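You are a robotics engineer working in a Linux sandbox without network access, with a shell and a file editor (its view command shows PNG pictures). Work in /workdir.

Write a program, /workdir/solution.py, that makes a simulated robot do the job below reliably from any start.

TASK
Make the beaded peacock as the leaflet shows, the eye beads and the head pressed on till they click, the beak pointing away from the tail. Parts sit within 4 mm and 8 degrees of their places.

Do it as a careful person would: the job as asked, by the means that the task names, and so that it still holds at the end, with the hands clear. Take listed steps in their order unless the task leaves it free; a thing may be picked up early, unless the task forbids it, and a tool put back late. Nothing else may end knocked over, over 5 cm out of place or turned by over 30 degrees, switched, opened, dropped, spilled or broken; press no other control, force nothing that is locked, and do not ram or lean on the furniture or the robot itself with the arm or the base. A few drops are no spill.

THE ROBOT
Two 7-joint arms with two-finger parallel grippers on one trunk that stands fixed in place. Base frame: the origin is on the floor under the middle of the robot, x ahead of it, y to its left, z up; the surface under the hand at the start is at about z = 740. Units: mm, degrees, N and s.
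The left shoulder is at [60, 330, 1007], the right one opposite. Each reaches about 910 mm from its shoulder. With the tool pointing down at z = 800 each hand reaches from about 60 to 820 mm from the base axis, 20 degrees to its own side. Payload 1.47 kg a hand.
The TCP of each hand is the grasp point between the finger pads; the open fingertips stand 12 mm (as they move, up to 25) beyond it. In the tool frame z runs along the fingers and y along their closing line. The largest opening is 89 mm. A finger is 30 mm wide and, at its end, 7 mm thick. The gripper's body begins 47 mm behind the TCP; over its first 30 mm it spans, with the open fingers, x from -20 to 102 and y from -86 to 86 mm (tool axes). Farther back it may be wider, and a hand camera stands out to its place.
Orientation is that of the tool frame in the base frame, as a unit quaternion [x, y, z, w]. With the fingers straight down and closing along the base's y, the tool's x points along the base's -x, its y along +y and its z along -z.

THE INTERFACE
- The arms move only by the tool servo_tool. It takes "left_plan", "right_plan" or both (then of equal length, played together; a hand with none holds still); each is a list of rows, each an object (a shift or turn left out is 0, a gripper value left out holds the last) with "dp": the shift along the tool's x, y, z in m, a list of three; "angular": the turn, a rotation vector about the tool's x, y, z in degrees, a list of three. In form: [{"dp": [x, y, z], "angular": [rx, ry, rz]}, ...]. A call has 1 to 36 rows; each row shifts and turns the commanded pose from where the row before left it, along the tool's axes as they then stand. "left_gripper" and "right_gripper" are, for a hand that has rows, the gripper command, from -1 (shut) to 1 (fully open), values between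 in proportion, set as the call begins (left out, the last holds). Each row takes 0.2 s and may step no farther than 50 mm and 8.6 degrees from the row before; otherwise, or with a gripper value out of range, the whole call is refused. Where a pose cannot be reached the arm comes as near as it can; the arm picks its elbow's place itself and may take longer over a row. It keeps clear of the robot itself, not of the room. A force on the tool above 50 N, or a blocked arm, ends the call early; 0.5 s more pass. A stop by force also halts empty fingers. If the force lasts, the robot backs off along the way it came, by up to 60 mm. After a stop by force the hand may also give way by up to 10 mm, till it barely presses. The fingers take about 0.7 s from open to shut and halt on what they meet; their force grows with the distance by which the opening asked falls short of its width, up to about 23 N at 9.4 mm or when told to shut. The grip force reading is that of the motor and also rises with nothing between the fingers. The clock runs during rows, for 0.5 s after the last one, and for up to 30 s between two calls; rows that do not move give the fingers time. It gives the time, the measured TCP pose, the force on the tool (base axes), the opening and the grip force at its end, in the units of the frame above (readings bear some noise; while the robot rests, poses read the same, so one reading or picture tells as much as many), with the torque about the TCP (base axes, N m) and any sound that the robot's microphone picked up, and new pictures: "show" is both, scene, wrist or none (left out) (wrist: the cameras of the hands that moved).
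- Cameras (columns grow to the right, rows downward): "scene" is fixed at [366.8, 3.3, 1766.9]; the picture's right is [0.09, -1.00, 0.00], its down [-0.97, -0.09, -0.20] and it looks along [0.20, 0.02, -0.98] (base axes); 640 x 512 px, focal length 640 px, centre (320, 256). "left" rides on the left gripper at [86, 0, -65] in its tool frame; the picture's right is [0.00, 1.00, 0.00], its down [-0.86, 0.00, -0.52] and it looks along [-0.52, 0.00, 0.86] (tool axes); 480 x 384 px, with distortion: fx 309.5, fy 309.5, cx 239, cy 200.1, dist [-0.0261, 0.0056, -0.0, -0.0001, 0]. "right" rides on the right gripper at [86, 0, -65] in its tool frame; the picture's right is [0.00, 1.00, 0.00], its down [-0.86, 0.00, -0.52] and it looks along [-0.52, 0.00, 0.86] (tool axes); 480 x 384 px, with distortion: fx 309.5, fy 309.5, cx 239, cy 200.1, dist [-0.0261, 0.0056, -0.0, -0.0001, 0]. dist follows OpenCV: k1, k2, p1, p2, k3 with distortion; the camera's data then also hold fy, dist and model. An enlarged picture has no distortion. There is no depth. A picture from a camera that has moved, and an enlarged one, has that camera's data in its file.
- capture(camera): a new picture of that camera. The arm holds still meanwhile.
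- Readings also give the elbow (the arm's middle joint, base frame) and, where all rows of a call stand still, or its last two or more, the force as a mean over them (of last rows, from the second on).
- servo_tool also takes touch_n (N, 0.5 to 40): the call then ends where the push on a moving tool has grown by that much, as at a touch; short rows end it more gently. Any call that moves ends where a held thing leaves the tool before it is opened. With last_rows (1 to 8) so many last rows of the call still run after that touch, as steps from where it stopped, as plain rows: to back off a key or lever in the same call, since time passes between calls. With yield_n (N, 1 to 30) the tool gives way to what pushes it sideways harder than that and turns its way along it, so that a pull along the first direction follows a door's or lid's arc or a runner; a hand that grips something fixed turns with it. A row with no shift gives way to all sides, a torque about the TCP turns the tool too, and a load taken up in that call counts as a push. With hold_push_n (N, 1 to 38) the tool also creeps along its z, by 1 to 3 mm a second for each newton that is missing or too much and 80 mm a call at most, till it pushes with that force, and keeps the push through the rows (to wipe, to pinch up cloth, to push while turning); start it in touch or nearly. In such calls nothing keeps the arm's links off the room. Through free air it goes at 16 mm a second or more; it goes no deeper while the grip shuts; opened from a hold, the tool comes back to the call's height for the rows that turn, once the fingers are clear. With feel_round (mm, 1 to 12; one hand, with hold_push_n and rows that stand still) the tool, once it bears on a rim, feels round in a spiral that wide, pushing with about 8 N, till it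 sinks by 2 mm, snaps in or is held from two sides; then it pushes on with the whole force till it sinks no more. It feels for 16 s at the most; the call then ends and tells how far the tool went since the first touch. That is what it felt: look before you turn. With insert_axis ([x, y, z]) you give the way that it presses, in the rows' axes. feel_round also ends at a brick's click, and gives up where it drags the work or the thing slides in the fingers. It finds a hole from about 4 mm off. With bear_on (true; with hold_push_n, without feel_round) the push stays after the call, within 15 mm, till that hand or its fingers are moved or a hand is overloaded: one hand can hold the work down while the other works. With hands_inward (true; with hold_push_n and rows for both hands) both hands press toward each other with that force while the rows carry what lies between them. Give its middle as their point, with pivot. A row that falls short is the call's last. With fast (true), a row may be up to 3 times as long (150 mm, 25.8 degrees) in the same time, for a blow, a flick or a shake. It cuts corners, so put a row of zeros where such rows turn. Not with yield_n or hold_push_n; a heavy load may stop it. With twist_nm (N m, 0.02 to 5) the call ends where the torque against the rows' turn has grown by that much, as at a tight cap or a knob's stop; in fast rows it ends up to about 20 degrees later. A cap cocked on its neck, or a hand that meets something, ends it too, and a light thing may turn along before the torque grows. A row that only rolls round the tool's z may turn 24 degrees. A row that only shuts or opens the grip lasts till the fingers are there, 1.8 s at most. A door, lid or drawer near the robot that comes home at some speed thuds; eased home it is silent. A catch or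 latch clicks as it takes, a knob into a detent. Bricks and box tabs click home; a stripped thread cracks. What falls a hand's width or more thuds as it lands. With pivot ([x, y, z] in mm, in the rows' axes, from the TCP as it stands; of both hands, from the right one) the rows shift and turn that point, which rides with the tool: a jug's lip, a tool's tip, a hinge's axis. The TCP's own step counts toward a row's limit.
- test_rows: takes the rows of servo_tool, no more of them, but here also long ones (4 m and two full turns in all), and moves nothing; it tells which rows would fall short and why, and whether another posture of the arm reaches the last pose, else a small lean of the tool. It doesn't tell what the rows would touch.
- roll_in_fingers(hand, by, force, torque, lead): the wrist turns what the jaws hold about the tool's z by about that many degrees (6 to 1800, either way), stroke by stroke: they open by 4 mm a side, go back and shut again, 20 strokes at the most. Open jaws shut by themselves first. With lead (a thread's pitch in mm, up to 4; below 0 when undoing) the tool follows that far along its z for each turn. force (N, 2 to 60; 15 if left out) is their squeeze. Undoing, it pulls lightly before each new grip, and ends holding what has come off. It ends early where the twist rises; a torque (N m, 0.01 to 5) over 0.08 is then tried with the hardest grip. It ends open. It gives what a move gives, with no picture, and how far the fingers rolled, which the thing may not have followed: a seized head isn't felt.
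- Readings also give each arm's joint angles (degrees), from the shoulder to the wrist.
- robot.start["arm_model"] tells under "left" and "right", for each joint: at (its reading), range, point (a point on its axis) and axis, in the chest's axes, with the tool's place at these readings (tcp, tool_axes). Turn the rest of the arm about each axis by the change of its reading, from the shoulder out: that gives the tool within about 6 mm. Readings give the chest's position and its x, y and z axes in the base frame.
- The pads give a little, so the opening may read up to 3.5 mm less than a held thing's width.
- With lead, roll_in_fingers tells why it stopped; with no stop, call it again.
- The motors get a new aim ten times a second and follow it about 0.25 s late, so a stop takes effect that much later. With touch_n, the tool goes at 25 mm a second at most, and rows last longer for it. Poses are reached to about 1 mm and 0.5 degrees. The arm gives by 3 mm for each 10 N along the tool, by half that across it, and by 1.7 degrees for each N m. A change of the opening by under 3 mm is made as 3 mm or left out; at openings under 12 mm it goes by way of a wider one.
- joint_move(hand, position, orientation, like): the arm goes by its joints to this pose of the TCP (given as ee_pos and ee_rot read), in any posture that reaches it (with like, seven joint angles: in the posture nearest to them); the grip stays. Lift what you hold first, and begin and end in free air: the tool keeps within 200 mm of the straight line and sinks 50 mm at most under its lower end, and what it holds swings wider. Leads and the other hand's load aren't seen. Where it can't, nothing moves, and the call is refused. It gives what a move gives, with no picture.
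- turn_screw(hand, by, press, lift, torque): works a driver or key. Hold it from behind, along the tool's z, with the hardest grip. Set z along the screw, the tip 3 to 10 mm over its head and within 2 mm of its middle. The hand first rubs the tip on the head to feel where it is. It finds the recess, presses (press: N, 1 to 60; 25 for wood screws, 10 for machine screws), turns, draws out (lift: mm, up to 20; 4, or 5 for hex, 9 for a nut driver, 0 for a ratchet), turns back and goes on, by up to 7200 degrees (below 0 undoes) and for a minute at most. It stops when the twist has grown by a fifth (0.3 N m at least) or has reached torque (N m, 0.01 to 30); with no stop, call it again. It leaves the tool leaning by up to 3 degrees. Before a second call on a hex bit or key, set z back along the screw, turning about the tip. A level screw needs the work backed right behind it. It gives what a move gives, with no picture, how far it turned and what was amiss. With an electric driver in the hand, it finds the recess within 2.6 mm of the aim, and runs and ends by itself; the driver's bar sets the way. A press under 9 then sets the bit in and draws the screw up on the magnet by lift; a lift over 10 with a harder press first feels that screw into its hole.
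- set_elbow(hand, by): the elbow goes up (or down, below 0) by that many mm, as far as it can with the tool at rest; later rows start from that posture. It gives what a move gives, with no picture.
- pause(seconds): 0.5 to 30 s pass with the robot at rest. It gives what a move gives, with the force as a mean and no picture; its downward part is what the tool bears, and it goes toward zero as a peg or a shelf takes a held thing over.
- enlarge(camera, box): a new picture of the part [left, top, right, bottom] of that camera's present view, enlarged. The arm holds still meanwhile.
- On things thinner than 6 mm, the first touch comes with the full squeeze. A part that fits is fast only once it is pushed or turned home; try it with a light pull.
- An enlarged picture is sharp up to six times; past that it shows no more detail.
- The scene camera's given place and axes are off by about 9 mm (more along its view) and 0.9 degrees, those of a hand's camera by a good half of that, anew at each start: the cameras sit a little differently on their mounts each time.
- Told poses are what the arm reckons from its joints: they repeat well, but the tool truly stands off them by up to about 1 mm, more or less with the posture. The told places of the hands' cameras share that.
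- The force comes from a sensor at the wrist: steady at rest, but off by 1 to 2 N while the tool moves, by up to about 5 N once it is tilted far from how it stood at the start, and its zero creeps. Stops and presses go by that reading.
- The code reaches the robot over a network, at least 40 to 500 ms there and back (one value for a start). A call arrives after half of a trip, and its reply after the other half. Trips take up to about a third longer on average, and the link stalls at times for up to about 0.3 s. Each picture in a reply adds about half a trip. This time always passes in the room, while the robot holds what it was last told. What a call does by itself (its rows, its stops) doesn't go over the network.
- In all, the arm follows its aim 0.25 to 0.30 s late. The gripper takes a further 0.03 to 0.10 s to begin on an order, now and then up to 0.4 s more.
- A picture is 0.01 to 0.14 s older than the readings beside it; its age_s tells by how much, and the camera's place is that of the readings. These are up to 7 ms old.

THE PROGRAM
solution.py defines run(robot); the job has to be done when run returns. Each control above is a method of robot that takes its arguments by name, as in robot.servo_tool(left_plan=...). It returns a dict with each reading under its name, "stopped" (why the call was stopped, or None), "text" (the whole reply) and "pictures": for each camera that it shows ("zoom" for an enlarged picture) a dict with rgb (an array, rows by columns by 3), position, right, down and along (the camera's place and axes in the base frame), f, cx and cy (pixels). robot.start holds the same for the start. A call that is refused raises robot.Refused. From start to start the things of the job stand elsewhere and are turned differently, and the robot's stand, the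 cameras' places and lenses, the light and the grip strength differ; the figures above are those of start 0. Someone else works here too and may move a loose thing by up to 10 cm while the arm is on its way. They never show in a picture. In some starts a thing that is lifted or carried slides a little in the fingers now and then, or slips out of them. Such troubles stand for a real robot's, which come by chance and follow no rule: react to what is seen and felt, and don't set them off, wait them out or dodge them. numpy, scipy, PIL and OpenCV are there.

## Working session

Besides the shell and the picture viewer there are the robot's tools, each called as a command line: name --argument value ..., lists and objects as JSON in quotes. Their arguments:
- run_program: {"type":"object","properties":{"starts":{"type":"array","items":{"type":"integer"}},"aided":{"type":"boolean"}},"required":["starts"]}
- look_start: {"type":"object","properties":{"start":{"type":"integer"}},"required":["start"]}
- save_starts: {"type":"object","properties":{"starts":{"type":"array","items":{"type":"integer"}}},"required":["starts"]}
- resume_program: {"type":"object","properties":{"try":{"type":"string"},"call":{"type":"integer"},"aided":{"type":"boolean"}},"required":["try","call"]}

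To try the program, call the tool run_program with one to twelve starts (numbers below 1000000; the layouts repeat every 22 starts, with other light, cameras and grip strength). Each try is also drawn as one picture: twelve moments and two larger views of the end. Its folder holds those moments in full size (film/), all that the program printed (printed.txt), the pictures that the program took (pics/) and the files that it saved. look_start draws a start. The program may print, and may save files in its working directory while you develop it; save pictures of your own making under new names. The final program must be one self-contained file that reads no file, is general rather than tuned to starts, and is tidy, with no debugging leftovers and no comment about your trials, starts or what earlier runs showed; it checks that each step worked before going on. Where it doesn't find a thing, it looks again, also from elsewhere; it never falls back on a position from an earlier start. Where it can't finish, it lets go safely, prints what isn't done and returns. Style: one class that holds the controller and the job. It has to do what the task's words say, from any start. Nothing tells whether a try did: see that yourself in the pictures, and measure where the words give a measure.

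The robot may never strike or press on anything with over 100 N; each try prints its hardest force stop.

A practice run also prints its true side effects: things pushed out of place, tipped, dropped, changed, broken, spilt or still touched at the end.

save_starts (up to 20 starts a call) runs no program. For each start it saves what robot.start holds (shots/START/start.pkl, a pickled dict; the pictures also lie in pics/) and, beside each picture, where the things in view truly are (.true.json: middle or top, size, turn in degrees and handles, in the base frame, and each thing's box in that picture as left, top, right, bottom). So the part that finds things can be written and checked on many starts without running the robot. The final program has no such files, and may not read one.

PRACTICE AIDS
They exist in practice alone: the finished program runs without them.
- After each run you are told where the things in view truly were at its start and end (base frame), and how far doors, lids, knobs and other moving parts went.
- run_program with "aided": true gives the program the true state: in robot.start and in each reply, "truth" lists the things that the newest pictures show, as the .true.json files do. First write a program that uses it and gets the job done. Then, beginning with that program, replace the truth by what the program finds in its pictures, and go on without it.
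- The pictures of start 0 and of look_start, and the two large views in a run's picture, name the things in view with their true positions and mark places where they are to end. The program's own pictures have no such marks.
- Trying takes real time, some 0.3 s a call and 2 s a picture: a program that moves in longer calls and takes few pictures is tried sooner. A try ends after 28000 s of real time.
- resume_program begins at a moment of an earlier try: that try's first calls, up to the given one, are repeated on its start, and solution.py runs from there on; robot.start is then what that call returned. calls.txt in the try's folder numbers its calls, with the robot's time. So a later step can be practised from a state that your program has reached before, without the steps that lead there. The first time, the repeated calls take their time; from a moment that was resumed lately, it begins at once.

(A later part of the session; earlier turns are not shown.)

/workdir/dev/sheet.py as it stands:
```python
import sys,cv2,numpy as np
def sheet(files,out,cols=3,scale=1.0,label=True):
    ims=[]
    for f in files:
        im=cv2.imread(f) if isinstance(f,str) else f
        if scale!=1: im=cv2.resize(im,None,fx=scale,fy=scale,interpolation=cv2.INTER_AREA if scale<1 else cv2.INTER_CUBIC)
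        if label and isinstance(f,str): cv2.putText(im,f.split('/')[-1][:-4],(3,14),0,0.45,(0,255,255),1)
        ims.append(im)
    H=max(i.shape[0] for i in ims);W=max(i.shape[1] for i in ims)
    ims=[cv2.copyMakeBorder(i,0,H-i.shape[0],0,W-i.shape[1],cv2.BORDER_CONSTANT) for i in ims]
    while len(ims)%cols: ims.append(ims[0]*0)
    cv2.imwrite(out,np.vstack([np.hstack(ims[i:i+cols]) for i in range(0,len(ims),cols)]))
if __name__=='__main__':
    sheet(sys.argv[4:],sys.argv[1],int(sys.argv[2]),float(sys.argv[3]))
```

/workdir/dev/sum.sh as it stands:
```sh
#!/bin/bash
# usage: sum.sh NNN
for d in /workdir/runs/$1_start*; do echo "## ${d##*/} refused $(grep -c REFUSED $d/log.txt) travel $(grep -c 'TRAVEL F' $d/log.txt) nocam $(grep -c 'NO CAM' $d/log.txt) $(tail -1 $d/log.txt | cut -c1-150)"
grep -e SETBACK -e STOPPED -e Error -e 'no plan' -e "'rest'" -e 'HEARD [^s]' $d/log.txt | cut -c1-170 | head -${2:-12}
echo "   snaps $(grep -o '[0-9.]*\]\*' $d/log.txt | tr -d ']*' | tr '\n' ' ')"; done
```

```bash
cd /workdir && cat src/g_job.py
```

```text
    # ---------------------------------------------------------------- surveying

    def overview(self, hand, target, offset):
        """A view down on a point of the table from the side of the hand, or None if the camera cannot get there."""
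        for height in (310, 400):
            eye = target + offset + height * Z
            R = frame(target - eye, X if hand == "right" else -X) @ CAMERA_AXES.T
            p = eye - R @ CAMERA_PLACE
            q, strain = self.inverse(hand, p[None], R[None])
            if np.isfinite(strain[0]) and self.travel(hand, p, R, q[0]):
                return self.look(hand)
        return None

    def sweep(self, x, lean, reach):
        """Overlapping views along a strip across the table."""
        views = []
        for hand, side in zip(HANDS, (1, -1)):
            self.clear_hands([OTHER[hand]])
            for k in range(reach - 1, -1, -1):
                target = np.array([x, 30 + side * (70 + 130 * k), TABLE])
                views.append(self.overview(hand, target, (lean * (-1) ** k - 20) * X))
        return [view for view in views if view]

    def calibrate(self, views):
        """Finds how the cameras sit on their mounts, from views of the plinth from all round."""
        views, target = list(views), self.plinth.p + 30 * Z
        for hand in HANDS[::-1]:
            self.clear_hands([OTHER[hand]])
            for azimuth in (180.0, 60.0, -60.0):
                way = turn(Z, azimuth) @ turn(Y, 38.0) @ Z
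                if self.bring_camera(hand, target, (270, 320), slopes=(50, 65),
                                     cost_of=lambda eyes: angle(eyes - target, way) / 10 + length(eyes - target) / 200):
                    views.append(self.look(hand, target, 250))
        self.expect(self.plinth, (10, 10, 0.3), (0.1, 0.1, 8))
        self.fit(views, [self.plinth], (14, 10, 6, 3, 2, 1.5, 1), calibrate=True)
        self.calibrated = self.agreement(self.plinth) > 0.6
        if not self.calibrated:
            self.mounts = {hand: (CAMERA_PLACE, CAMERA_AXES) for hand in HANDS}

    def follow_plinth(self, p, R):
        """Moves the parts that are set along with the plinth, which stood at (p, R)."""
        twist = self.plinth.R @ R.T
        for part in self.parts:
            if part.state == "set":
                part.p, part.R = self.plinth.p + twist @ (part.p - p), twist @ part.R

    def place_plinth(self, views):
        """Finds the plinth where it was, or else anew; tells whether it did."""
        old = self.plinth
        for guess in ([lambda: Record(kind="plinth", p=old.p, R=old.R)] if self.calibrated else []) + [
                lambda: self.find_plinth(views)]:
            self.plinth = guess()
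            if self.plinth and not self.calibrated:
                self.calibrate(views)
            if self.plinth and self.calibrated:
                self.expect(self.plinth, (5, 5, 0.3), (0.1, 0.1, 5))
                self.fit(views, [self.plinth], (8, 5, 3, 2, 1.5))
                if self.agreement(self.plinth) > 0.5:
                    if old:
                        self.follow_plinth(old.p, old.R)
                    return True
        self.plinth = old
        return False

    def survey(self):
        """Looks over the table afresh, and again from elsewhere and farther out while anything is missing."""
        views, kept = [], [part for part in self.parts if part.state != "loose"]
        for x, lean, reach in ((600, 60, 4), (610, -110, 4), (400, 50, 5), (780, -90, 5)):
            self.clear_hands()
            self.headroom = max([TALLEST] + [part.p[2] + 35 - TABLE for part in kept if part.state == "set"])
            views += self.sweep(x, lean, reach)
            if self.place_plinth(views):
                self.up_to_date, self.headroom, self.parts = True, 0, list(kept)
                self.find_furniture(views)
                self.find_parts(views)
                if not self.missing():
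                    break
        if not self.up_to_date:
            raise self.Setback("the plinth is not to be seen")
        self.headroom = 0

    # ---------------------------------------------------------------- taking and carrying

    def lose(self, part, why):
        """Forgets a part that is not where it was thought to be."""
        self.parts = [other for other in self.parts if other is not part]
        self.up_to_date = False
        raise self.Setback(why)

    def check_grip(self, hand):
        part = self.held[hand]
        if self.opening(hand) < 0.55 * part.width:
            self.held[hand] = None
            self.lose(part, f"the {part.kind} has left the fingers")

    def reach_for(self, hand, p, R, q, goal):
        """Travels to a pose from which the tool goes on to `goal`, a point that is shunned if this fails."""
        self.clear_hands([OTHER[hand]])
        there = self.travel(hand, p, R, q)
        if self.held[hand]:
            self.check_grip(hand)
        if not there:
            self.bad_poses.append((hand, goal, R))
            raise self.Setback("the hand did not get there")

    def check_part(self, hand, part):
        """Makes sure from close by that a loose part is where it was, and measures it anew."""
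        part.views = part.views + [self.look(hand, part.p, 120)]
        self.refine(part, part.views)
        if part.shown[-1] > 15 and self.agreement(part, -1) < 0.4:
            self.lose(part, f"the {part.kind} is no longer there")

    def comb(self, parts):
        """Draws one of these hemmed-in parts into the open."""
        plans = [plan for plan in map(self.plan_combing, parts) if plan]
        if not plans:
            self.lose(parts[0], f"no {parts[0].kind} can be brought to its place")
        plan = min(plans, key=lambda plan: plan.cost)
        hand, part, offset = plan.hand, plan.part, plan.p - plan.part.p
        self.set_opening(hand, plan.opening)
        self.reach_for(hand, plan.p + LIFT * Z, plan.R, plan.q, plan.p)
        self.check_part(hand, part)
        self.steer(hand, part.p + offset + LIFT * Z, plan.R)
        if self.shift(hand, -LIFT * Z, step=4, touch_n=4):
            self.shift(hand, plan.draw, step=2, touch_n=8)
        self.shift(hand, LIFT * Z, step=10)
        self.lose(part, f"the {part.kind} had to be drawn into the open")

    def take(self, plan):
        """Checks from close by that the part lies as planned, grips it and lifts it."""
        hand, part, grasps, i = plan.hand, plan.part, self.grasps[plan.part.kind], plan.grasp
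        opening, axis = grasps.opening[i], part.R[:, 2]
        p, R = part.p + part.R @ grasps.p[i], part.R @ grasps.R[i]
        above = p + self.lift_of(part)
        wide = self.clearance(self.obstacles(), above[None], R[None], 55)[0] > 12
        self.glide(hand, self.aim[hand][0], opening=55 if wide else opening)
        self.reach_for(hand, above, R, plan.q, p)
        self.check_part(hand, part)
        one = Record(p=grasps.p[[i]], R=grasps.R[[i]], opening=grasps.opening[[i]] - 1)
        cost = self.holding_costs(hand, self.obstacles(), one, part.p, part.R, self.lift_of(part))[0]
        if angle(axis, part.R[:, 2]) > 25 or not np.isfinite(cost[0]):
            raise self.Setback(f"the {part.kind} needs another grasp")
        p, R, way = part.p + part.R @ grasps.p[i], part.R @ grasps.R[i], self.lift_of(part)
        self.glide(hand, p + 0.9 * way, R, opening=opening)
        if abs(self.opening(hand) - opening) > 4:
            self.set_opening(hand, opening)
        self.steer(hand, p, R, step=5, touch_n=5)
        if length(self.pose(hand)[0] - p) < 3:
            self.set_opening(hand, 0)
        at, axes = self.pose(hand)
        if not -4 < self.opening(hand) - grasps.width[i] < 2.5 or self.opening(hand) < 2:
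            self.set_opening(hand, opening)
            self.shift(hand, way, step=15)
            self.bad_poses.append((hand, p, R))
            self.lose(part, f"the fingers did not close on the {part.kind}")
        part.grip = (part.p - at) @ axes * [1, 0, 1], grasps.R[i].T
        part.state, part.width, part.opening, self.held[hand] = "held", grasps.width[i], opening, part
        part.pinch = part.grip[0] + part.grip[1][:, 2] * grasps.height[i]
        self.shift(hand, way, step=12)
        self.check_grip(hand)

    def placings(self, hand, site):
        """The tool's poses that put the held part at a site, as it is turned about its axis: (costs, p, R, q)."""
        part = self.held[hand]
        R = turn(Z, np.arange(0, 1 if part.kind == "head" else 360, 7.5)) @ part.grip[1].T
        ways = Record(p=-R @ part.grip[0], R=R, opening=np.full(len(R), part.opening))
        cost, q = self.holding_costs(hand, self.obstacles(), ways, site.p, site.R, site.way)
        return cost, site.p + ways.p @ site.R.T, site.R @ R, q

    def carry(self, hand, site):
        """Brings the held part to the start of its way into a site."""
        cost, p, R, q = self.placings(hand, site)
        best = np.argmin(cost)
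        if not np.isfinite(cost[best]):
            raise self.Setback("the part cannot be placed in this grip")
        self.reach_for(hand, p[best] + site.way, R[best], q[best], p[best])

    def let_go(self, hand, state):
        """Opens the fingers and draws them back."""
        part = self.held[hand]
        part.p, part.R = self.carried(hand)
        self.set_opening(hand, part.opening)
        part.state, part.views, part.rests, self.held[hand] = state, [], part.rests + 1, None
        self.shift(hand, -40 * self.pose(hand)[1][:, 2], step=12)
        return part

    def put_down(self, hand, rest):
        """Sets the held part on the table, for a new grip."""
        self.carry(hand, rest)
        self.shift(hand, -rest.way - 3 * Z, step=4, touch_n=3)
        self.check_grip(hand)
        part = self.let_go(hand, "loose")
        part.p = part.p * [1, 1, 0] + rest.p * Z
        self.check_part(hand, part)

    def free_hand(self, hand):
        """Sets down whatever the hand holds, in any way that it can."""
        for rest in self.rest_sites(self.held[hand]):
            if np.isfinite(self.placings(hand, rest)[0].min()):
                return self.put_down(hand, rest)
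        p, R = self.pose(hand)
        self.clear_hands([OTHER[hand]])
        self.travel(hand, rest.p + 80 * Z, R, self.inverse(hand, rest.p[None] + 80 * Z, R[None])[0][0])
        self.shift(hand, (TABLE - self.pose(hand)[0][2]) * Z, step=5, touch_n=3)
        self.shift(hand, 2 * Z)
        self.lose(self.let_go(hand, "loose"), "the part was set down as it came")

    # ---------------------------------------------------------------- fitting the parts

    def feather(self, slot):
        """A quill with its beads as one thing, expected upright in its hole."""
        riders, seat = [part for part in self.parts if part.state == "set" and part.slot == slot], self.site("quill", slot)
        riders.sort(key=lambda part: ALONG[part.kind])
        feather = Record(kind=" ".join(part.kind for part in riders), p=seat.p, R=seat.R, riders=riders)
        self.expect(feather, (0.7, 0.7, 0.5), (1.5, 1.5, 0.1), seat.p - 40 * seat.R[:, 2], seat.R)
        return feather

    @staticmethod
    def lean_with(feather):
        """Moves a feather's parts to where it is."""
        for part in feather.riders:
            part.p, part.R = feather.p + ALONG[part.kind] * feather.R[:, 2], feather.R

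    def watch(self, hand, site, host, views):
        """Brings the other hand's camera to where it tells the most about how the held part stands to its site."""
        p, R = self.pose(hand)
        tools, turns = np.array([p, p - site.way, p - site.way - 40 * R[:, 2]]), np.tile(R, (3, 1, 1))
        arm = self.arm_balls(hand, self.inverse(hand, tools, turns, self.joints(hand))[0])
        part, world = self.held[hand], self.obstacles()
        balls = [world.balls[world.balls[:, 3] > 1], arm[0] - [0, 0, 0, 10], placed(FILLING[part.kind], part.p, part.R)]
        world = Record(balls=np.vstack(balls), boxes=world.boxes + hand_blocks(p, R, self.opening(hand)))

        def knowledge(eye):
            view, doubt = Record(eye=eye, axes=frame(site.mouth - eye), f=700.0, centre=np.zeros(2)), 0.04 * np.eye(3)
            for thing, known in ((part, 0.6), (host, 0.1)):
                points, normals, _ = outline(view, thing)
                ways = normals[(length(points - site.mouth) < 55) & ~hidden(eye, points, world)] @ view.axes[:, :2].T
                doubt = doubt + np.linalg.inv(0.5 * ways.T @ ways + known * np.eye(3))
            return site.R.T @ np.linalg.inv(doubt) @ site.R

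        def cost_of(eyes):
            known = np.diag([0.1, 0.1, 1]) + sum(knowledge(view.eye) for view in views)
            doubt = np.linalg.inv([known + knowledge(eye) for eye in eyes[:len(eyes) // 3]] * 3)
            return 5 * np.sqrt(doubt[:, 0, 0] + doubt[:, 1, 1]) + length(eyes - site.mouth) / 200

        return self.bring_camera(OTHER[hand], site.mouth + 5 * unit(site.way), (250, 320, 400), cost_of,
                                 keep_clear=[*arm, *placed(HAND_BALLS, tools, turns)])

    def sight_in(self, hand, slot):
        """Measures the held part and the thing that takes it in the same pictures, from several sides."""
        part, (p, R) = self.held[hand], self.pose(hand)
        site = self.site(part.kind, slot, part.spin)
        target = site.mouth + 5 * unit(site.way)
        views, (part.p, part.R) = [self.look(hand, target, 130)], self.carried(hand)
        for _ in range(3):
            things = [part] + ([] if slot is None or part.kind == "quill" else [self.feather(slot)]) + [self.plinth]
            host, stand = things[1], (self.plinth.p, self.plinth.R)
            if self.watch(hand, site, host, views):
                views.append(self.look(OTHER[hand], target, 140))
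            part.p, part.R = self.carried(hand)
            self.expect(part, (4, 0.8, 4), 6 if part.kind == "head" else (2.5, 7, 2.5), p + R @ part.pinch, R)
            self.expect(self.plinth, (1, 1, 0.2), (0.05, 0.05, 0.7))
            self.fit(views, things, (9, 6, 4, 2.5, 1.5, 1), without=getattr(host, "riders", ()))
            self.follow_plinth(*stand)
            if min(self.agreement(part), self.agreement(host)) > 0.55 and self.doubt(part, host, site) < 0.5:
                break
        if self.agreement(host) < 0.35:
            self.lose(None, "the peacock is not where it was")
        if self.agreement(part) < 0.35:
            raise self.Setback(f"the {part.kind} is not to be seen in the fingers")
        if host is not self.plinth:
            self.lean_with(host)
        part.grip = (part.p - p) @ R, R.T @ part.R

    @staticmethod
    def doubt(part, host, site):
        """By how much two things that were fitted together may stand off each other, across the mouth of a site."""
        spread = 0
        for thing, sign in ((part, 1), (host, -1)):
            lever = site.mouth - thing.prior.pivot
            spread += sign * np.c_[site.R[:, :2].T @ thing.prior.axes,
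                                   np.cross(lever, site.R[:, :2].T) @ thing.prior.axes] @ thing.spread
        return np.linalg.norm(spread)

    def seated_tool(self, hand, site):
        """The tool's pose that seats the held part with the least turn."""
        part, (_, axes) = self.held[hand], self.carried(hand)
        goal = site.R if part.kind == "head" else site.R @ turn(Z, angle_about(site.R[:, 2], site.R[:, 0], axes[:, 0]))
        R = goal @ part.grip[1].T
        return site.p - R @ part.grip[0], R

    def press(self, hand, p, axis, zero, limit, past):
        """Moves the tool against an axis, giving way to side forces, till it is `past` the point p, pushes with
        `limit`, or something clicks. Gives how far short of p it stays."""
        for _ in range(36):
            short, load = (self.pose(hand)[0] - p) @ axis, self.force(hand) - zero
            push = load @ axis
            if "snap" in self.heard or push > limit or short < 0.8 - past:
                break
            self.check_grip(hand)
            relief = 0.1 * (load - push * axis)
            if push < 2 and short > 6:
                self.shift(hand, relief - short * axis, step=4, touch_n=4)
            if (self.pose(hand)[0] - p) @ axis > short - 1:
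                self.shift(hand, relief - (2.5 if push > 6 else 1.6) * axis)
        return (self.pose(hand)[0] - p) @ axis

    def ease(self, hand, axis, zero):
        """Takes the push off."""
        for _ in range(5):
            push = (self.force(hand) - zero) @ axis
            if push > 2:
                self.shift(hand, 0.55 * push * axis)

    def push_home(self, hand, site):
        """Slides the held part onto its seat. Where it meets a rim it is lifted and tried a little to the side.
        Tells whether it went on, and clicked if it has to."""
        (p, R), axis = self.seated_tool(hand, site), unit(site.way)
        self.steer(hand, p + (site.slide + 8) * axis, R, step=10)
        zero, self.heard = self.force(hand), ""
        for aside in [0 * axis, *ring(0 * axis, axis, 2.4, 6)]:
            self.steer(hand, p + aside + (site.slide + 4) * axis, R, step=3)
            short = self.press(hand, p, axis, zero, 4, 0)
            if short < site.slide - 3.5:
                break
            self.ease(hand, axis, zero)
            self.shift(hand, 4 * axis)
        else:
            return False
        if site.clicks or short > 2.5:
            short = self.press(hand, p, axis, zero, site.limit, 6 * site.clicks)
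        self.ease(hand, axis, zero)
        return "snap" in self.heard if site.clicks else short < max(site.slide - 12, 2.5)

    def straighten(self, hand, slot):
        """Moves a held eye bead so that its quill stands in the middle of its play."""
        self.lean_with(self.feather(slot))
        site = self.site("eye", slot)
        p, R = self.seated_tool(hand, site)
        self.steer(hand, p + (self.pose(hand)[0] - p) @ unit(site.way) * unit(site.way), R, step=2)

    def confirm(self, part, views):
        """Checks that a part sits on its seat. One that hangs above it counts as loose again."""
        site = self.site(part.kind, part.slot)
        axis, spin, trials = site.R[:, 2], part.R[:, 0], []
        pivot = self.plinth.p + self.plinth.R @ (POST if part.slot is None else HUB) + 28 * axis
        for above in np.arange(0, site.slide, 8):
            trial = Record(kind=part.kind, p=site.p + above * axis, R=frame(axis, spin))
            self.expect(trial, (0.7, 0.7, 3), (1.5, 1.5, 10), pivot, trial.R)
            self.fit(views, [trial], (5, 3, 1.5, 1), without=[part])
            trials.append(trial)
            if not above and (trial.shown.sum() < 25 or self.agreement(trial) > 0.6):
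                break
        vars(part).update(vars(max(trials, key=self.agreement)))
        if part.shown.sum() >= 25 and self.agreement(part) < 0.3:
            self.lose(part, f"the {part.kind} is not at its place")
        if (part.p - site.p) @ axis > 3.5:
            part.state, part.views = "loose", views
            raise self.Setback(f"the {part.kind} is not home")

    def insert(self, hand, slot):
        """Puts the held part in its place; it stays in the hand if it does not go on."""
        part = self.held[hand]
        self.carry(hand, self.site(part.kind, slot, part.spin))
        self.sight_in(hand, slot)
        site = self.site(part.kind, slot, part.spin)
        cost, _, turns, _ = self.placings(hand, site)
        if not np.isfinite(cost[length(turn_vector(turns @ self.pose(hand)[1].T)) < 25]).any():
            raise self.Setback(f"the {part.kind} has shifted in the fingers")
        home = self.push_home(hand, site)
        self.check_grip(hand)
        if not home:
            short = (self.carried(hand)[0] - site.p) @ unit(site.way)
            self.shift(hand, site.way - short * unit(site.way), step=8)
            raise self.Setback(f"the {part.kind} did not go on")
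        if site.spin:
            self.let_go(hand, "loose")
            part.p = part.p - 1.5 * Z
            return self.check_part(hand, part)
        if part.kind == "eye":
            self.straighten(hand, slot)
        part.slot = slot
        self.let_go(hand, "set")
        views = [self.look(side, site.p, 140) for side in HANDS if self.faces(side, site.p)]
        if views:
            self.confirm(part, views)

    def faces(self, hand, point):
        eye, axes = self.camera(hand, *self.pose(hand))
        return angle(axes[:, 2], point - eye) < 30 and length(point - eye) < 480

    # ---------------------------------------------------------------- the job

    def advance(self, kind, slot):
        """Takes the next move toward one step of the leaflet."""
        if not self.up_to_date:
            self.survey()
        hand = next((hand for hand in HANDS if self.held[hand]), None)
        if hand:
            self.held[hand].tries += 1
            if self.held[hand].tries > 3 or self.held[hand].kind != kind:
                return self.free_hand(hand)
            return self.insert(hand, slot)
        loose = [part for part in self.parts if (part.kind, part.state) == (kind, "loose")]
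        if not loose:
            self.lose(None, f"no {kind} is to be seen")
        plan = self.plan(kind, slot)
        if not plan:
            return self.comb(loose)
        self.take(plan)
        plan.part.tries, plan.part.spin = 0, plan.rest.spin if plan.rest else 0.0
        if plan.rest and not plan.rest.spin:
            self.put_down(plan.hand, plan.rest)

    def undone(self):
        return [step for step in STEPS if not self.part_at(*step)]

    def build(self):
        """Works through the leaflet's steps in their order, and gives up on one that fails again and again."""
        setbacks = {step: 0 for step in STEPS}
        while self.undone():
            step = self.undone()[0]
            try:
                self.advance(*step)
            except self.Setback as setback:
                print(f"{step[0]}: {setback}")
                setbacks[step] += 1
                if setbacks[step] > 12:
                    return

    def finish(self):
        """Leaves both hands empty and clear, and tells what is not done."""
        for hand in HANDS:
            try:
                if self.held[hand]:
                    self.free_hand(hand)
            except self.Setback:
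                pass
        self.clear_hands()
        if self.undone():
            print("Not done:", ", ".join(kind if slot is None else f"{kind} {slot + 1}" for kind, slot in self.undone()))
        else:
            print("The peacock is complete.")


def run(robot):
    peacock = Peacock(robot)
    peacock.build()
    peacock.finish()
```

```bash
cd /workdir && ls runs | tail -10; dev/sum.sh 019 30
```

```text
017_start7
017_start8
018_start0
018_start8
019_start11
019_start13
019_start20
019_start21
019_start3
019_start7
## 019_start11 refused 1 travel 3 nocam 0  664  1038 end cpu 137 MB 1250 []
  81   135 STOPPED servo_tool stopped in row 5 (left hand): the held thing left the tool; the commanded pose is now the measured one
  81   137 SETBACK quill 4 the quill has left the fingers
 607   928 == plan head None right cost 17.6 [690.7, -276.9, 748.7] up 0.05 slant 90 h -8 w 17.1 gc 2.5 ('rest', [440.0, -20.0, 749.8], 0.0) cpu 13
   snaps 17.0 16.1 15.1 16.1 17.4 8.1 
## 019_start13 refused 3 travel 8 nocam 1 1068  2070 end cpu 223 MB 1296 [('head', None)]
 464   848 SETBACK eye 1 the hand did not get there
 545   982 SETBACK eye 2 the eye needs another grasp
 550   991 SETBACK eye 2 the eye needs another grasp
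 619  1107 == plan head None right cost 14.5 [539.2, -209.0, 757.8] up 0.02 slant 90 h -8 w 17.1 gc 0.4 ('rest', [598.2, 18.8, 849.7], np.float64(-120.0)) cpu 13
 645  1163 SETBACK head None the head is no longer there
 682  1242 == no plan head None
 682  1242 SETBACK head None no head can be brought to its place
 717  1316 == no plan head None
 717  1316 SETBACK head None no head can be brought to its place
 752  1395 == no plan head None
 752  1395 SETBACK head None no head can be brought to its place
 787  1470 == no plan head None
 787  1470 SETBACK head None no head can be brought to its place
 822  1544 == no plan head None
 822  1544 SETBACK head None no head can be brought to its place
 857  1623 == no plan head None
 857  1623 SETBACK head None no head can be brought to its place
 892  1698 == no plan head None
 892  1698 SETBACK head None no head can be brought to its place
 927  1772 == no plan head None
 927  1772 SETBACK head None no head can be brought to its place
 962  1844 == no plan head None
 962  1844 SETBACK head None no head can be brought to its place
 997  1918 == no plan head None
 997  1918 SETBACK head None no head can be brought to its place
1032  1991 == no plan head None
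1032  1991 SETBACK head None no head can be brought to its place
1067  2063 == no plan head None
1067  2063 SETBACK head None no head can be brought to its place
   snaps 17.9 16.3 17.9 17.2 15.7 
## 019_start20 refused 2 travel 6 nocam 0  908  1497 end cpu 201 MB 1337 []
 354   590 STOPPED servo_tool stopped in row 5 (right hand): the held thing left the tool; the commanded pose is now the measured one
 354   591 SETBACK eye 0 the eye has left the fingers
 462   737 SETBACK eye 4 the eye did not go on
 474   752 SETBACK eye 4 the eye has shifted in the fingers
 549   865 SETBACK eye 3 the eye needs another grasp
 552   870 SETBACK eye 3 the eye needs another grasp
 587   915 == no plan eye 2
 600   947 SETBACK eye 2 the eye had to be drawn into the open
 700  1100 == no plan head None
 712  1138 SETBACK head None the head had to be drawn into the open
 748  1205 == no plan head None
 751  1224 SETBACK head None the head is no longer there
 809  1326 SETBACK head None the head has shifted in the fingers
 809  1326 SETBACK head None the part cannot be placed in this grip
 809  1326 SETBACK head None the part cannot be placed in this grip
 821  1350 SETBACK head None the part was set down as it came
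   snaps 16.9 14.3 12.6 16.2 15.5 13.9 
## 019_start21 refused 1 travel 25 nocam 0 1099  1924 end cpu 247 MB 1205 [('head', None)]
  17    28 STOPPED joint_move stopped (right hand): the arm was blocked; the commanded pose is now the measured one
  18    30 STOPPED joint_move stopped (right hand): the arm was blocked; the commanded pose is now the measured one
 451   712 == plan eye 3 right cost 12.2 [806.3, -145.6, 753.7] up -0.03 slant 120 h -3 w 27.2 gc 3.6 ('rest', [440.0, 0.0, 753.5], 0.0) cpu 5
 505   798 == plan eye 2 right cost 13.5 [806.2, -74.3, 753.9] up -0.10 slant 120 h -3 w 27.2 gc 3.6 ('rest', [440.0, 0.0, 753.3], 0.0) cpu 5
 528   849 SETBACK eye 2 the eye needs another grasp
 568   916 SETBACK body None the hand did not get there
 604   969 == plan head None right cost 11.2 [571.8, -69.6, 749.1] up 0.09 slant 90 h 0 w 17.4 gc 3.0 ('rest', [627.4, 118.8, 849.5], np.float64(-30.0)) cpu 13
 610   992 SETBACK head None the head needs another grasp
 610   992 == plan head None right cost 10.7 [572.3, -69.6, 749.9] up 0.06 slant 75 h 0 w 16.6 gc 3.0 ('rest', [627.4, 118.8, 849.5], np.float64(-60.0)) cpu 13
 629  1037 SETBACK head None the peacock is not where it was
 654  1083 STOPPED joint_move stopped (right hand): the arm was blocked; the commanded pose is now the measured one
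 655  1085 STOPPED joint_move stopped (right hand): the arm was blocked; the commanded pose is now the measured one
 699  1144 SETBACK head None the head has left the fingers
 723  1191 STOPPED joint_move stopped (right hand): the arm was blocked; the commanded pose is now the measured one
 724  1193 STOPPED joint_move stopped (right hand): the arm was blocked; the commanded pose is now the measured one
 735  1214 == no plan head None
 735  1214 SETBACK head None no head can be brought to its place
 756  1256 STOPPED joint_move stopped (right hand): the arm was blocked; the commanded pose is now the measured one
 757  1257 STOPPED joint_move stopped (right hand): the arm was blocked; the commanded pose is now the measured one
 768  1279 == no plan head None
 768  1279 SETBACK head None no head can be brought to its place
 789  1321 STOPPED joint_move stopped (right hand): the arm was blocked; the commanded pose is now the measured one
 790  1323 STOPPED joint_move stopped (right hand): the arm was blocked; the commanded pose is now the measured one
 801  1344 == no plan head None
 801  1344 SETBACK head None no head can be brought to its place
 822  1388 STOPPED joint_move stopped (right hand): the arm was blocked; the commanded pose is now the measured one
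 823  1390 STOPPED joint_move stopped (right hand): the arm was blocked; the commanded pose is now the measured one
 834  1410 == no plan head None
 834  1410 SETBACK head None no head can be brought to its place
 855  1452 STOPPED joint_move stopped (right hand): the arm was blocked (hand on something outside); the commanded pose is now the measured one
   snaps 15.8 15.4 15.5 16.7 15.9 
## 019_start3 refused 1 travel 0 nocam 0  790  1244 end cpu 174 MB 1189 []
  69   110 SETBACK quill 4 the quill is no longer there
 153   248 SETBACK quill 3 the quill is no longer there
 607   913 == no plan head None
 619   937 SETBACK head None the head had to be drawn into the open
 655  1000 == no plan head None
 662  1018 SETBACK head None the head had to be drawn into the open
 698  1083 == no plan head None
 705  1102 SETBACK head None the head had to be drawn into the open
 741  1167 == plan head None right cost 12.1 [742.1, -286.3, 749.7] up 0.15 slant 75 h 0 w 16.6 gc 3.0 ('rest', [595.1, 1.0, 849.7], np.float64(-30.0)) cpu 13
 744  1184 SETBACK head None the head needs another grasp
 747  1189 SETBACK head None the head needs another grasp
 750  1192 SETBACK head None the head needs another grasp
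   snaps 18.0 15.8 18.6 16.3 18.1 10.0 
## 019_start7 refused 1 travel 1 nocam 0  922  1671 end cpu 200 MB 1314 []
 230   414 SETBACK navy 4 the navy is no longer there
 584  1024 == no plan head None
 597  1062 SETBACK head None the head had to be drawn into the open
 654  1177 SETBACK head None the head has shifted in the fingers
 654  1177 SETBACK head None the part cannot be placed in this grip
 654  1177 SETBACK head None the part cannot be placed in this grip
 662  1192 SETBACK head None the part was set down as it came
 699  1265 == plan head None left cost 9.9 [426.5, -10.1, 749.3] up 0.05 slant 90 h -8 w 17.1 gc 0.4 ('rest', [614.6, 16.4, 849.8], np.float64(45.0)) cpu 13
 706  1292 SETBACK head None the head needs another grasp
 706  1292 == plan head None left cost 9.1 [427.6, -10.3, 750.2] up 0.03 slant 90 h -8 w 17.1 gc 0.4 ('rest', [614.6, 16.4, 849.8], np.float64(60.0)) cpu 13
 725  1341 SETBACK head None the head has shifted in the fingers
 725  1341 SETBACK head None the part cannot be placed in this grip
 725  1341 SETBACK head None the part cannot be placed in this grip
 733  1357 SETBACK head None the part was set down as it came
 770  1431 == plan head None left cost 9.0 [378.0, 4.1, 748.8] up 0.02 slant 90 h -8 w 17.1 gc 0.4 ('rest', [614.8, 16.4, 849.7], np.float64(45.0)) cpu 15
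 841  1550 SETBACK head None the head did not go on
   snaps 14.9 15.2 16.9 16.3 15.3 9.3 
```

View /workdir/shots/21/pics/000_scene.png

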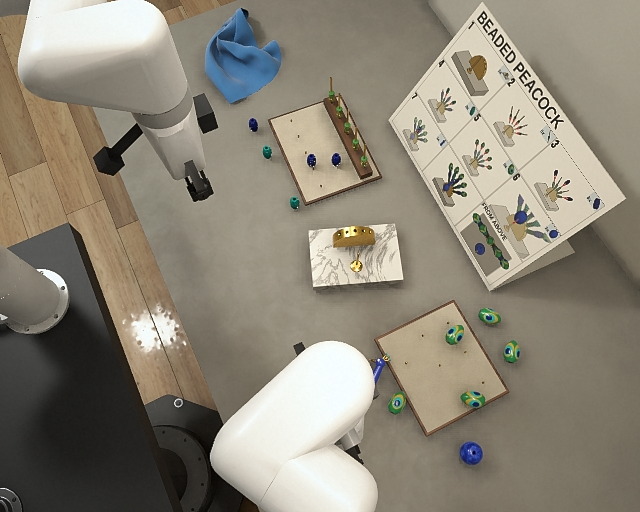

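```bash
cd /workdir && sed -n 1,14p runs/019_start21/log.txt | cut -c1-260; sed -n 10,24p runs/019_start21/calls.txt | cut -c1-330; ls runs/019_start21 | head -20; ls runs/019_start21/pics | head -30; cat shots/21/pics/000_scene.json; ls shots/21/pics
```

```text
   0     0 survey
  17    28 STOPPED joint_move stopped (right hand): the arm was blocked; the commanded pose is now the measured one
  17    30 TRAVEL FAILED right [545.0, -470.0, 953.1] at [519.2, -455.2, 975.4] q [-21.3, -0.7, -5.0, 119.6, 29.8, 62.7, -113.9] want [-32.7, 10.1, 3.0, 111.2, 36.2, 68.1, -140.4] stopped (right hand): the arm was blocked; the commanded pose is now the measure
  18    30 STOPPED joint_move stopped (right hand): the arm was blocked; the commanded pose is now the measured one
  18    32 TRAVEL FAILED right [539.6, -470.0, 1041.8] at [520.9, -453.3, 977.5] q [-21.3, -0.3, -5.0, 118.8, 29.9, 63.5, -114.5] want [-32.6, 7.2, 1.9, 100.2, 32.1, 82.2, -131.0] stopped (right hand): the arm was blocked; the commanded pose is now the measure
  43    71 surveyed ([636.5, 141.3, 740.5], -21.4, 'agree 0.91') missing [] [('eye', 728, -75, 763), ('body', 646, -260, 761), ('eye', 806, -74, 754), ('eye', 695, -186, 763), ('eye', 806, -146, 754), ('eye', 578, -133, 754), ('head', 572, -70, 749), ('teal', 
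  43    71 == plan quill 0 left cost 0.8 [738.5, 300.5, 799.2] up 1.00 slant 15 h 26 w 4.0 gc 0.0 None cpu 3
  47    84 check quill moved [-0.3, 0.1, 0.3] agree 0.56 of 113 o001
  51    92 took opening 4.0 of 4.0 grip 25.5
  58   104 sight grip [-0.8, -0.6, -0.5] [-0.2, 0.2, 0.1] host [-0.4, -0.1, 0.1] plinth [-0.4, -0.1, 0.1] doubt 0.42 [([39, 60], [69, 101]), ([224, 193], [337, 271])] o002
  61   109 push True opening 4.0
  61   109     [-0.1 1.0 25.6] F[0.1 0.1 -0.1] | [-0.2 0.7 0.2] F[-0.6 0.1 1.3]
  65   112 confirm [-0.1, -0.8, 1.3] tilt 1.3  [88, 92] [124, 122] o003
  65   112 == plan quill 4 left cost 0.8 [742.1, 342.2, 799.1] up 1.00 slant 60 h 26 w 4.0 gc 0.0 None cpu 3
10 19.4 s joint_move
11 19.5 s enlarge
12 21.7 s joint_move
13 21.9 s enlarge
14 23.8 s joint_move
15 26.2 s joint_move
16 28.5 s joint_move
17 30.2 s joint_move
18 31.5 s joint_move
19 33.4 s joint_move
20 33.5 s enlarge
21 35.7 s joint_move
22 35.9 s enlarge
23 38.8 s joint_move
24 38.9 s enlarge
calls.txt
film
film.png
log.txt
o001_check.jpg
o002_sight.jpg
o003_confirm.jpg
o004_check.jpg
o005_sight.jpg
o006_confirm.jpg
o007_check.jpg
o008_sight.jpg
o009_confirm.jpg
o010_check.jpg
o011_sight.jpg
o012_confirm.jpg
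o013_check.jpg
o014_sight.jpg
o015_confirm.jpg
o016_check.jpg
000_left.json
000_left.png
000_right.json
000_right.png
000_scene.json
000_scene.png
009_zoom.json
009_zoom.png
011_zoom.json
011_zoom.png
014_zoom.json
014_zoom.png
016_zoom.json
016_zoom.png
025_zoom.json
025_zoom.png
027_zoom.json
027_zoom.png
030_zoom.json
030_zoom.png
032_zoom.json
032_zoom.png
036_zoom.json
036_zoom.png
038_zoom.json
038_zoom.png
045_zoom.json
045_zoom.png
049_zoom.json
049_zoom.png
{"position": [409.3, -164.3, 1735.8], "right": [0.8942, -0.4477, 0.0], "down": [-0.4184, -0.8356, -0.3561], "along": [0.1594, 0.3184, -0.9345], "f": 557.0, "cx": 320.0, "cy": 256.0, "age_s": 0.021}000_left.json
000_left.png
000_left.true.json
000_right.json
000_right.png
000_right.true.json
000_scene.json
000_scene.png
000_scene.true.json
```

View /workdir/runs/019_start21/film.png

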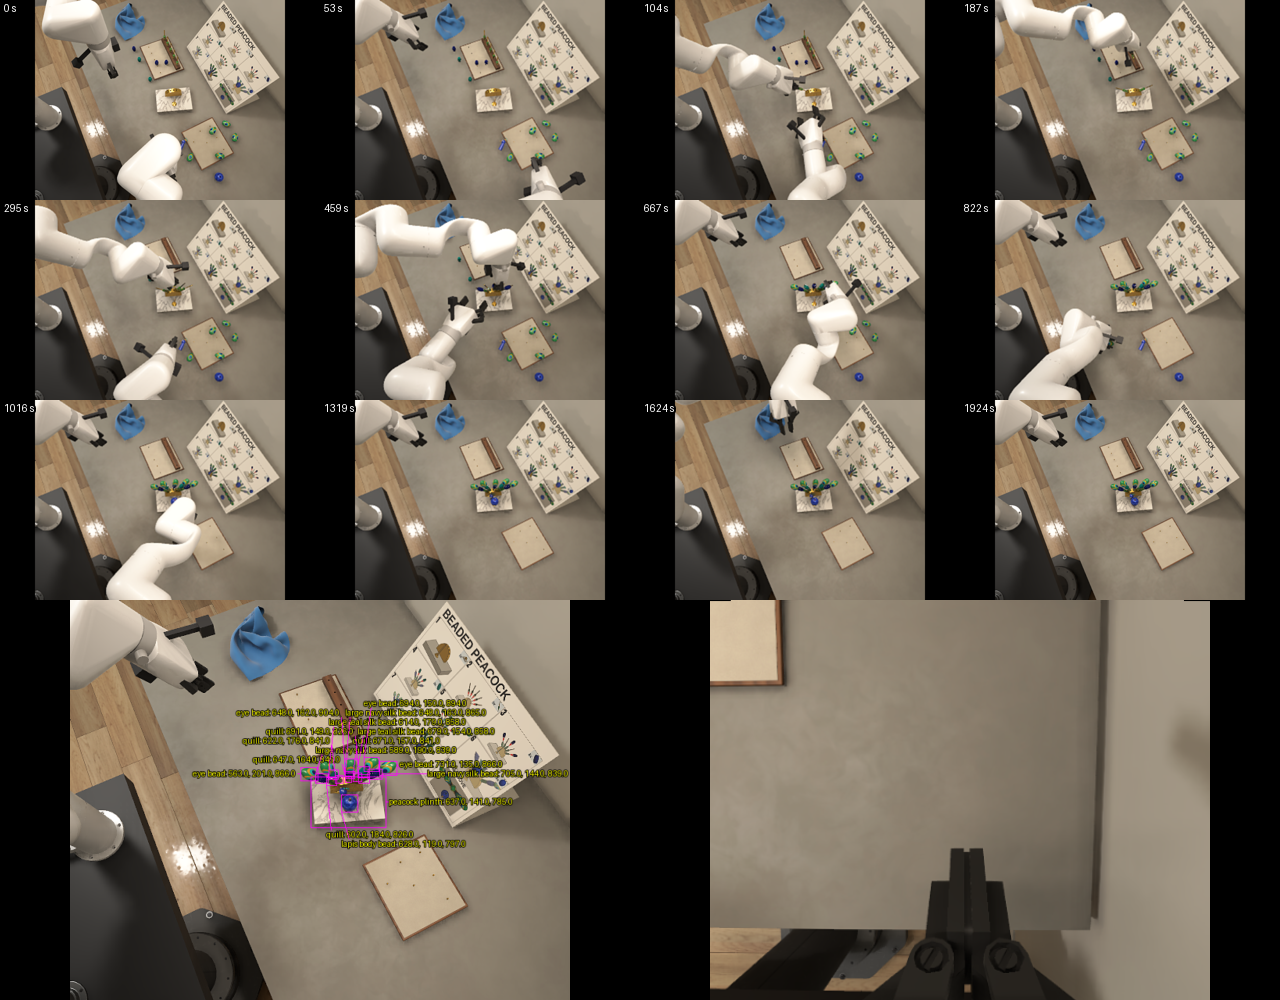

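```bash
cd /workdir && python3 dev/sheet.py v/s.png 6 0.5 $(for i in $(seq 0 21); do echo shots/$i/pics/000_scene.png; done)
```

```text
(no output)
```

View /workdir/v/s.png

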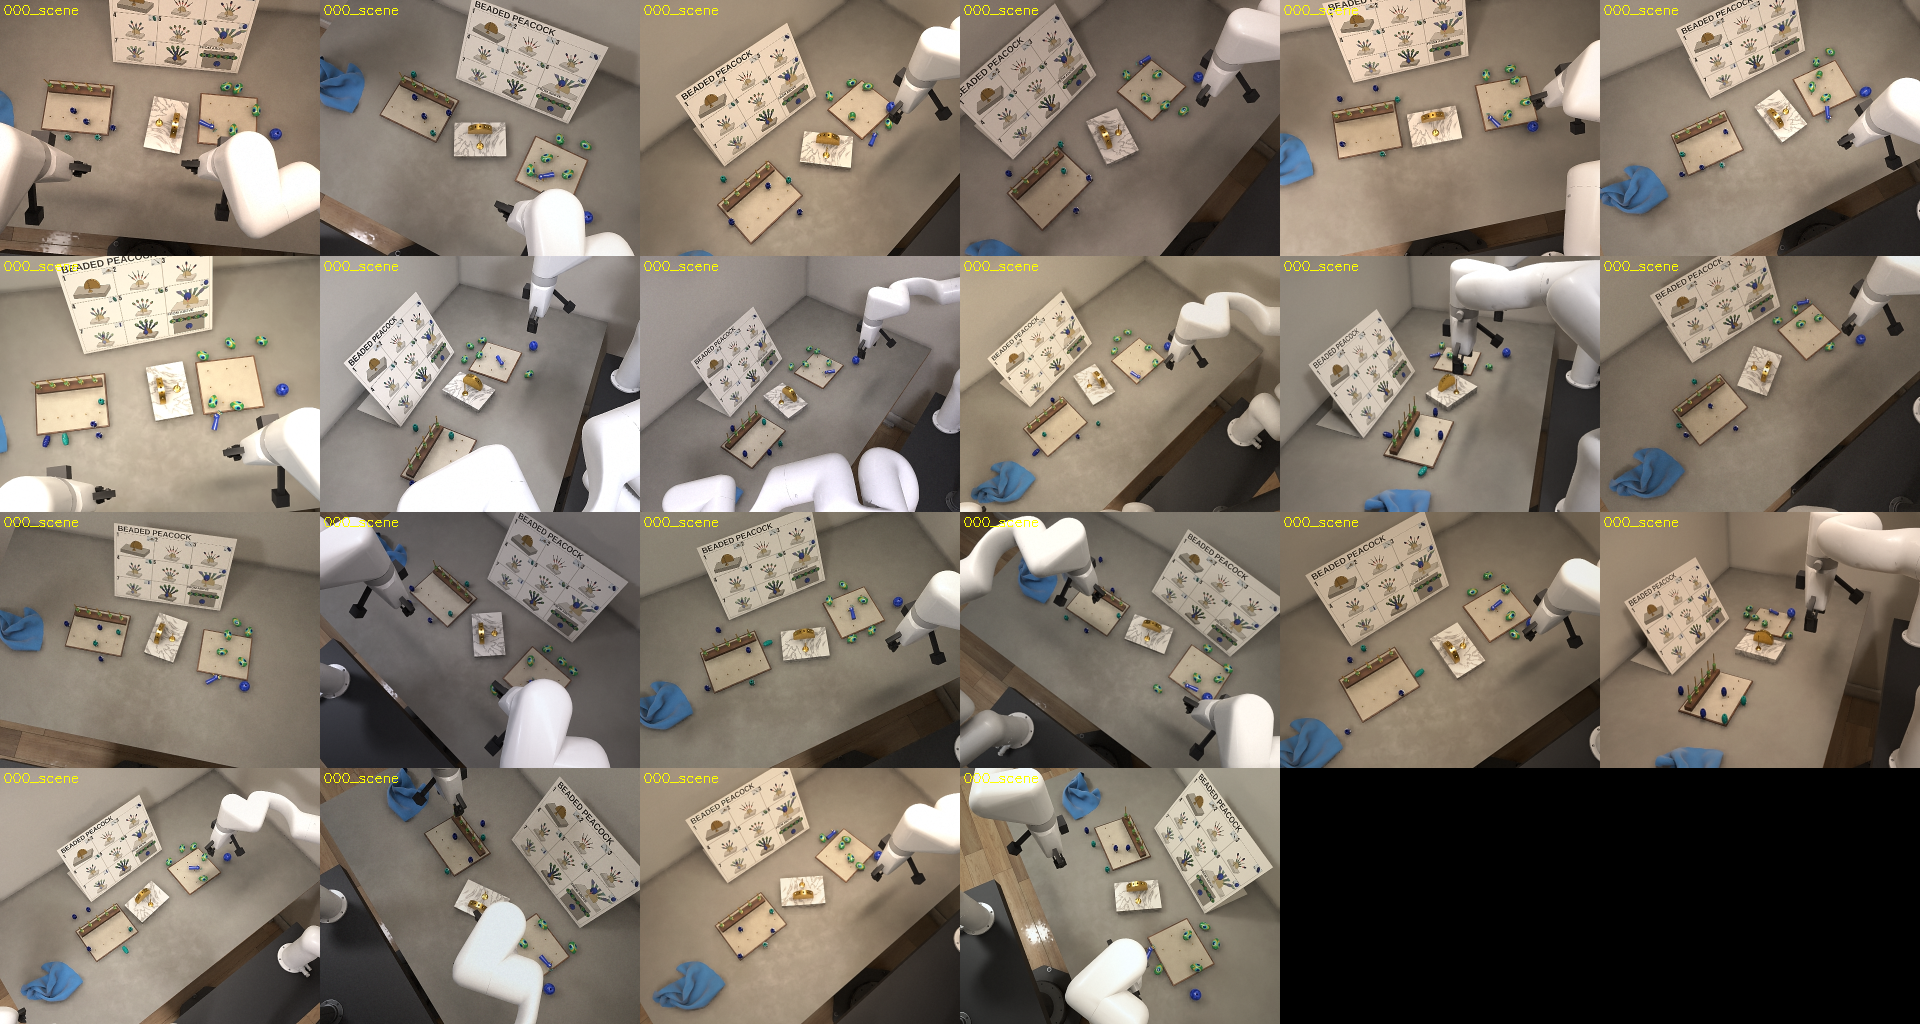

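```bash
cd /workdir && cat dev/data.py dev/lay.py dev/offline.py; cat shots/21/pics/000_scene.true.json | head -c 1500; ls runs/019_start21/film
```

```text
import sys,pickle,glob,time;sys.path[:0]=['/workdir','/workdir/dev']
from lib import *
import lib
from sheet import sheet
np.set_printoptions(precision=1,suppress=True,linewidth=200)
cv2.setNumThreads(1)
KIND={'navy':'navy','teal':'teal','eye bead board':None,'quill board':None,'eye bead':'eye','body':'body','head':'head','quill':'quill','plinth':'plinth'}
def kind_of(n): return next((v for k,v in KIND.items() if k in n),None)
class R_:
    class Refused(Exception): pass
_G={}
def make(start):
    r=R_();r.start=start
    if _G:
        g=lib.grasp_table;lib.grasp_table=_G.get;s=Peacock(r);lib.grasp_table=g
    else: s=Peacock(r);_G.update(s.grasps)
    return s
def load(f):
    d=pickle.load(open(f,'rb'));s=make(d['start'])
    views=[s.develop(v['hand'],v,v['hands']) for v in d['views']]
    T={}
    for L in d['truth']:
        for t in L or []: T[(t['name'],tuple(np.round(np.array(t['centre'])/12)))]=t
    return s,views,list(T.values())
def draw(s,v,things,k=1,box=None):
    im=np.clip(v.image*130,0,255).astype(np.uint8)[...,::-1];im=cv2.resize(im,None,fx=k,fy=k,interpolation=cv2.INTER_CUBIC)
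    w=s.obstacles(things);w.balls=np.vstack([w.balls[w.balls[:,3]>1]]+[placed(FILLING[t.kind],t.p,t.R) for t in things if t.kind in FILLING]);w.boxes=[b for b in w.boxes if b[3][2]<50]+v.blocks
    for t in things:
        P,ways,off,noise,st=s.edges_of(v,t,w,1.2)
        for a,o,n,q in zip(project(v,P)[0],off,noise,st):
            cv2.circle(im,tuple(np.round(((a+.5)*k-.5)*16).astype(int)),10,(0,255,0) if q>0 and abs(o)<2.5*n else (0,255,255) if q>0 else (0,0,255),-1,cv2.LINE_AA,4)
    if box is not None:
        c=((project(v,box[0])[0]+.5)*k).astype(int);im=cv2.getRectSubPix(im,(box[1],box[1]),(float(c[0]),float(c[1])))
    return im
yaw=lambda R:np.degrees(np.arctan2(R[1,0],R[0,0])).round(1)
def calibrated(f):
    s,views,T=load(f'/workdir/runs/017_start{f}/survey.pkl');strips=views[:4]+views[7:11]
    s.plinth=s.find_plinth(strips);s.expect(s.plinth,(10,10,.3),(.1,.1,8));s.fit(views,[s.plinth],(14,10,6,3,2,1.5,1),True)
    return s,views,strips,T
import sys;sys.path.insert(0,'/workdir/dev')
from data import *
L=pickle.load(open('/workdir/dev/layouts.pkl','rb'))
def layout(k):
    d=L[k] if k in L else L[str(k)];s=make(d['start']);rec=lambda x:Record(**x)
    s.parts=[rec(p) for p in d['parts']];s.boards=[rec(b) for b in d['boards']];s.plinth=rec(d['plinth']);s.leaflet=rec(d['leaflet'])
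    return s
def done_until(s,kind):
    for k,slot in STEPS:
        if k==kind: return
        site=s.site(k,slot);part=[x for x in s.parts if x.kind==k and x.state=='loose'][0]
        part.p,part.R,part.state,part.slot=site.p,site.R,'set',slot
if __name__=='__main__':
    for k in L:
        s=layout(k);h=[p for p in s.parts if p.kind=='head'][0]
        print(k,'plinth',s.plinth.p[:2],yaw(s.plinth.R),'head',h.p,'axis',h.R[:,2].round(2).tolist(),'beak',h.R[:,0].round(2).tolist())
import sys;sys.path.insert(0,'/workdir/dev')
from lay import *
first=sys.argv[1]
for f in sys.argv[2:]:
    s=layout(f);t0=time.time();out=[];done_until(s,first)
    for x in s.parts: x.rests=0
    for kind,slot in s.undone():
        site=s.site(kind,slot);o=kind[0]
        for _ in range(5):
            p=s.plan(kind,slot)
            if p is None:
                part=[x for x in s.parts if x.kind==kind and x.state=='loose'][0];c=s.plan_combing(part)
                if c is None: o+='!!NONE';break
                o+='[comb %s %.1f %s]'%(c.hand[0],c.cost,c.draw[:2].round());part.p=part.p+c.draw*(1-4/COMB);continue
            o+='%s%.1f'%(p.hand[0].upper(),p.cost);part=p.part
            if not p.rest: break
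            part.p,part.R,part.rests=p.rest.p,p.rest.R,part.rests+1;o+='>%s'%('p%d'%p.rest.spin if p.rest.spin else 'u' if part.R[2,2]>.9 else 'l')
        part.p,part.R,part.state,part.slot=site.p,site.R,'set',slot;out.append(o)
    print(f,'%.0fs'%(time.time()-t0),' '.join(out),flush=True)
{"time_s": 0.0, "things": [{"name": "peacock plinth", "centre": [637.0, 141.0, 785.0], "size": [170.0, 116.0, 90.0], "yaw": -21.0, "tilt": 0, "foot_top_z": [740.0, 830.0], "box": [308, 223, 404, 291]}, {"name": "quill", "centre": [751.0, 469.0, 799.0], "size": [12.0, 12.0, 100.0], "yaw": 86.0, "tilt": 2, "foot_top_z": [749.0, 849.0], "box": [329, 77, 335, 104]}, {"name": "large navy silk bead", "centre": [582.0, 497.0, 757.0], "size": [19.0, 19.0, 34.0], "yaw": -66.0, "tilt": 0, "foot_top_z": [740.0, 774.0], "box": [249, 118, 258, 132]}, {"name": "quill", "centre": [748.0, 427.0, 799.0], "size": [12.0, 12.0, 100.0], "yaw": 86.0, "tilt": 2, "foot_top_z": [749.0, 849.0], "box": [336, 93, 343, 119]}, {"name": "large teal silk bead", "centre": [581.0, 424.0, 757.0], "size": [19.0, 19.0, 34.0], "yaw": 136.0, "tilt": 0, "foot_top_z": [740.0, 774.0], "box": [263, 145, 272, 159]}, {"name": "quill", "centre": [745.0, 385.0, 799.0], "size": [12.0, 12.0, 100.0], "yaw": 86.0, "tilt": 2, "foot_top_z": [749.0, 849.0], "box": [344, 110, 351, 135]}, {"name": "large navy silk bead", "centre": [652.0, 361.0, 766.0], "size": [19.0, 19.0, 34.0], "yaw": 86.0, "tilt": 0, "foot_top_z": [749.0, 783.0], "box": [307, 154, 316, 167]}, {"name": "quill", "centre": [741.0, 343.0, 799.0], "size": [12.0, 12.0, 100.0], "yaw": 86.0, "tilt": 2, "foot_top_z": [749.0, 849.0], "box": [352, 127, 359, 151]}, {"name": "large teal silk bead", "centre": [582.0, 294.0, 757.0], "size": [19.0, 19.0, 34.0], "yaw": 17.0, "00_0s.png
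01_53s.png
02_104s.png
03_187s.png
04_295s.png
05_459s.png
06_667s.png
07_822s.png
08_1016s.png
09_1319s.png
10_1624s.png
11_1924s.png
```

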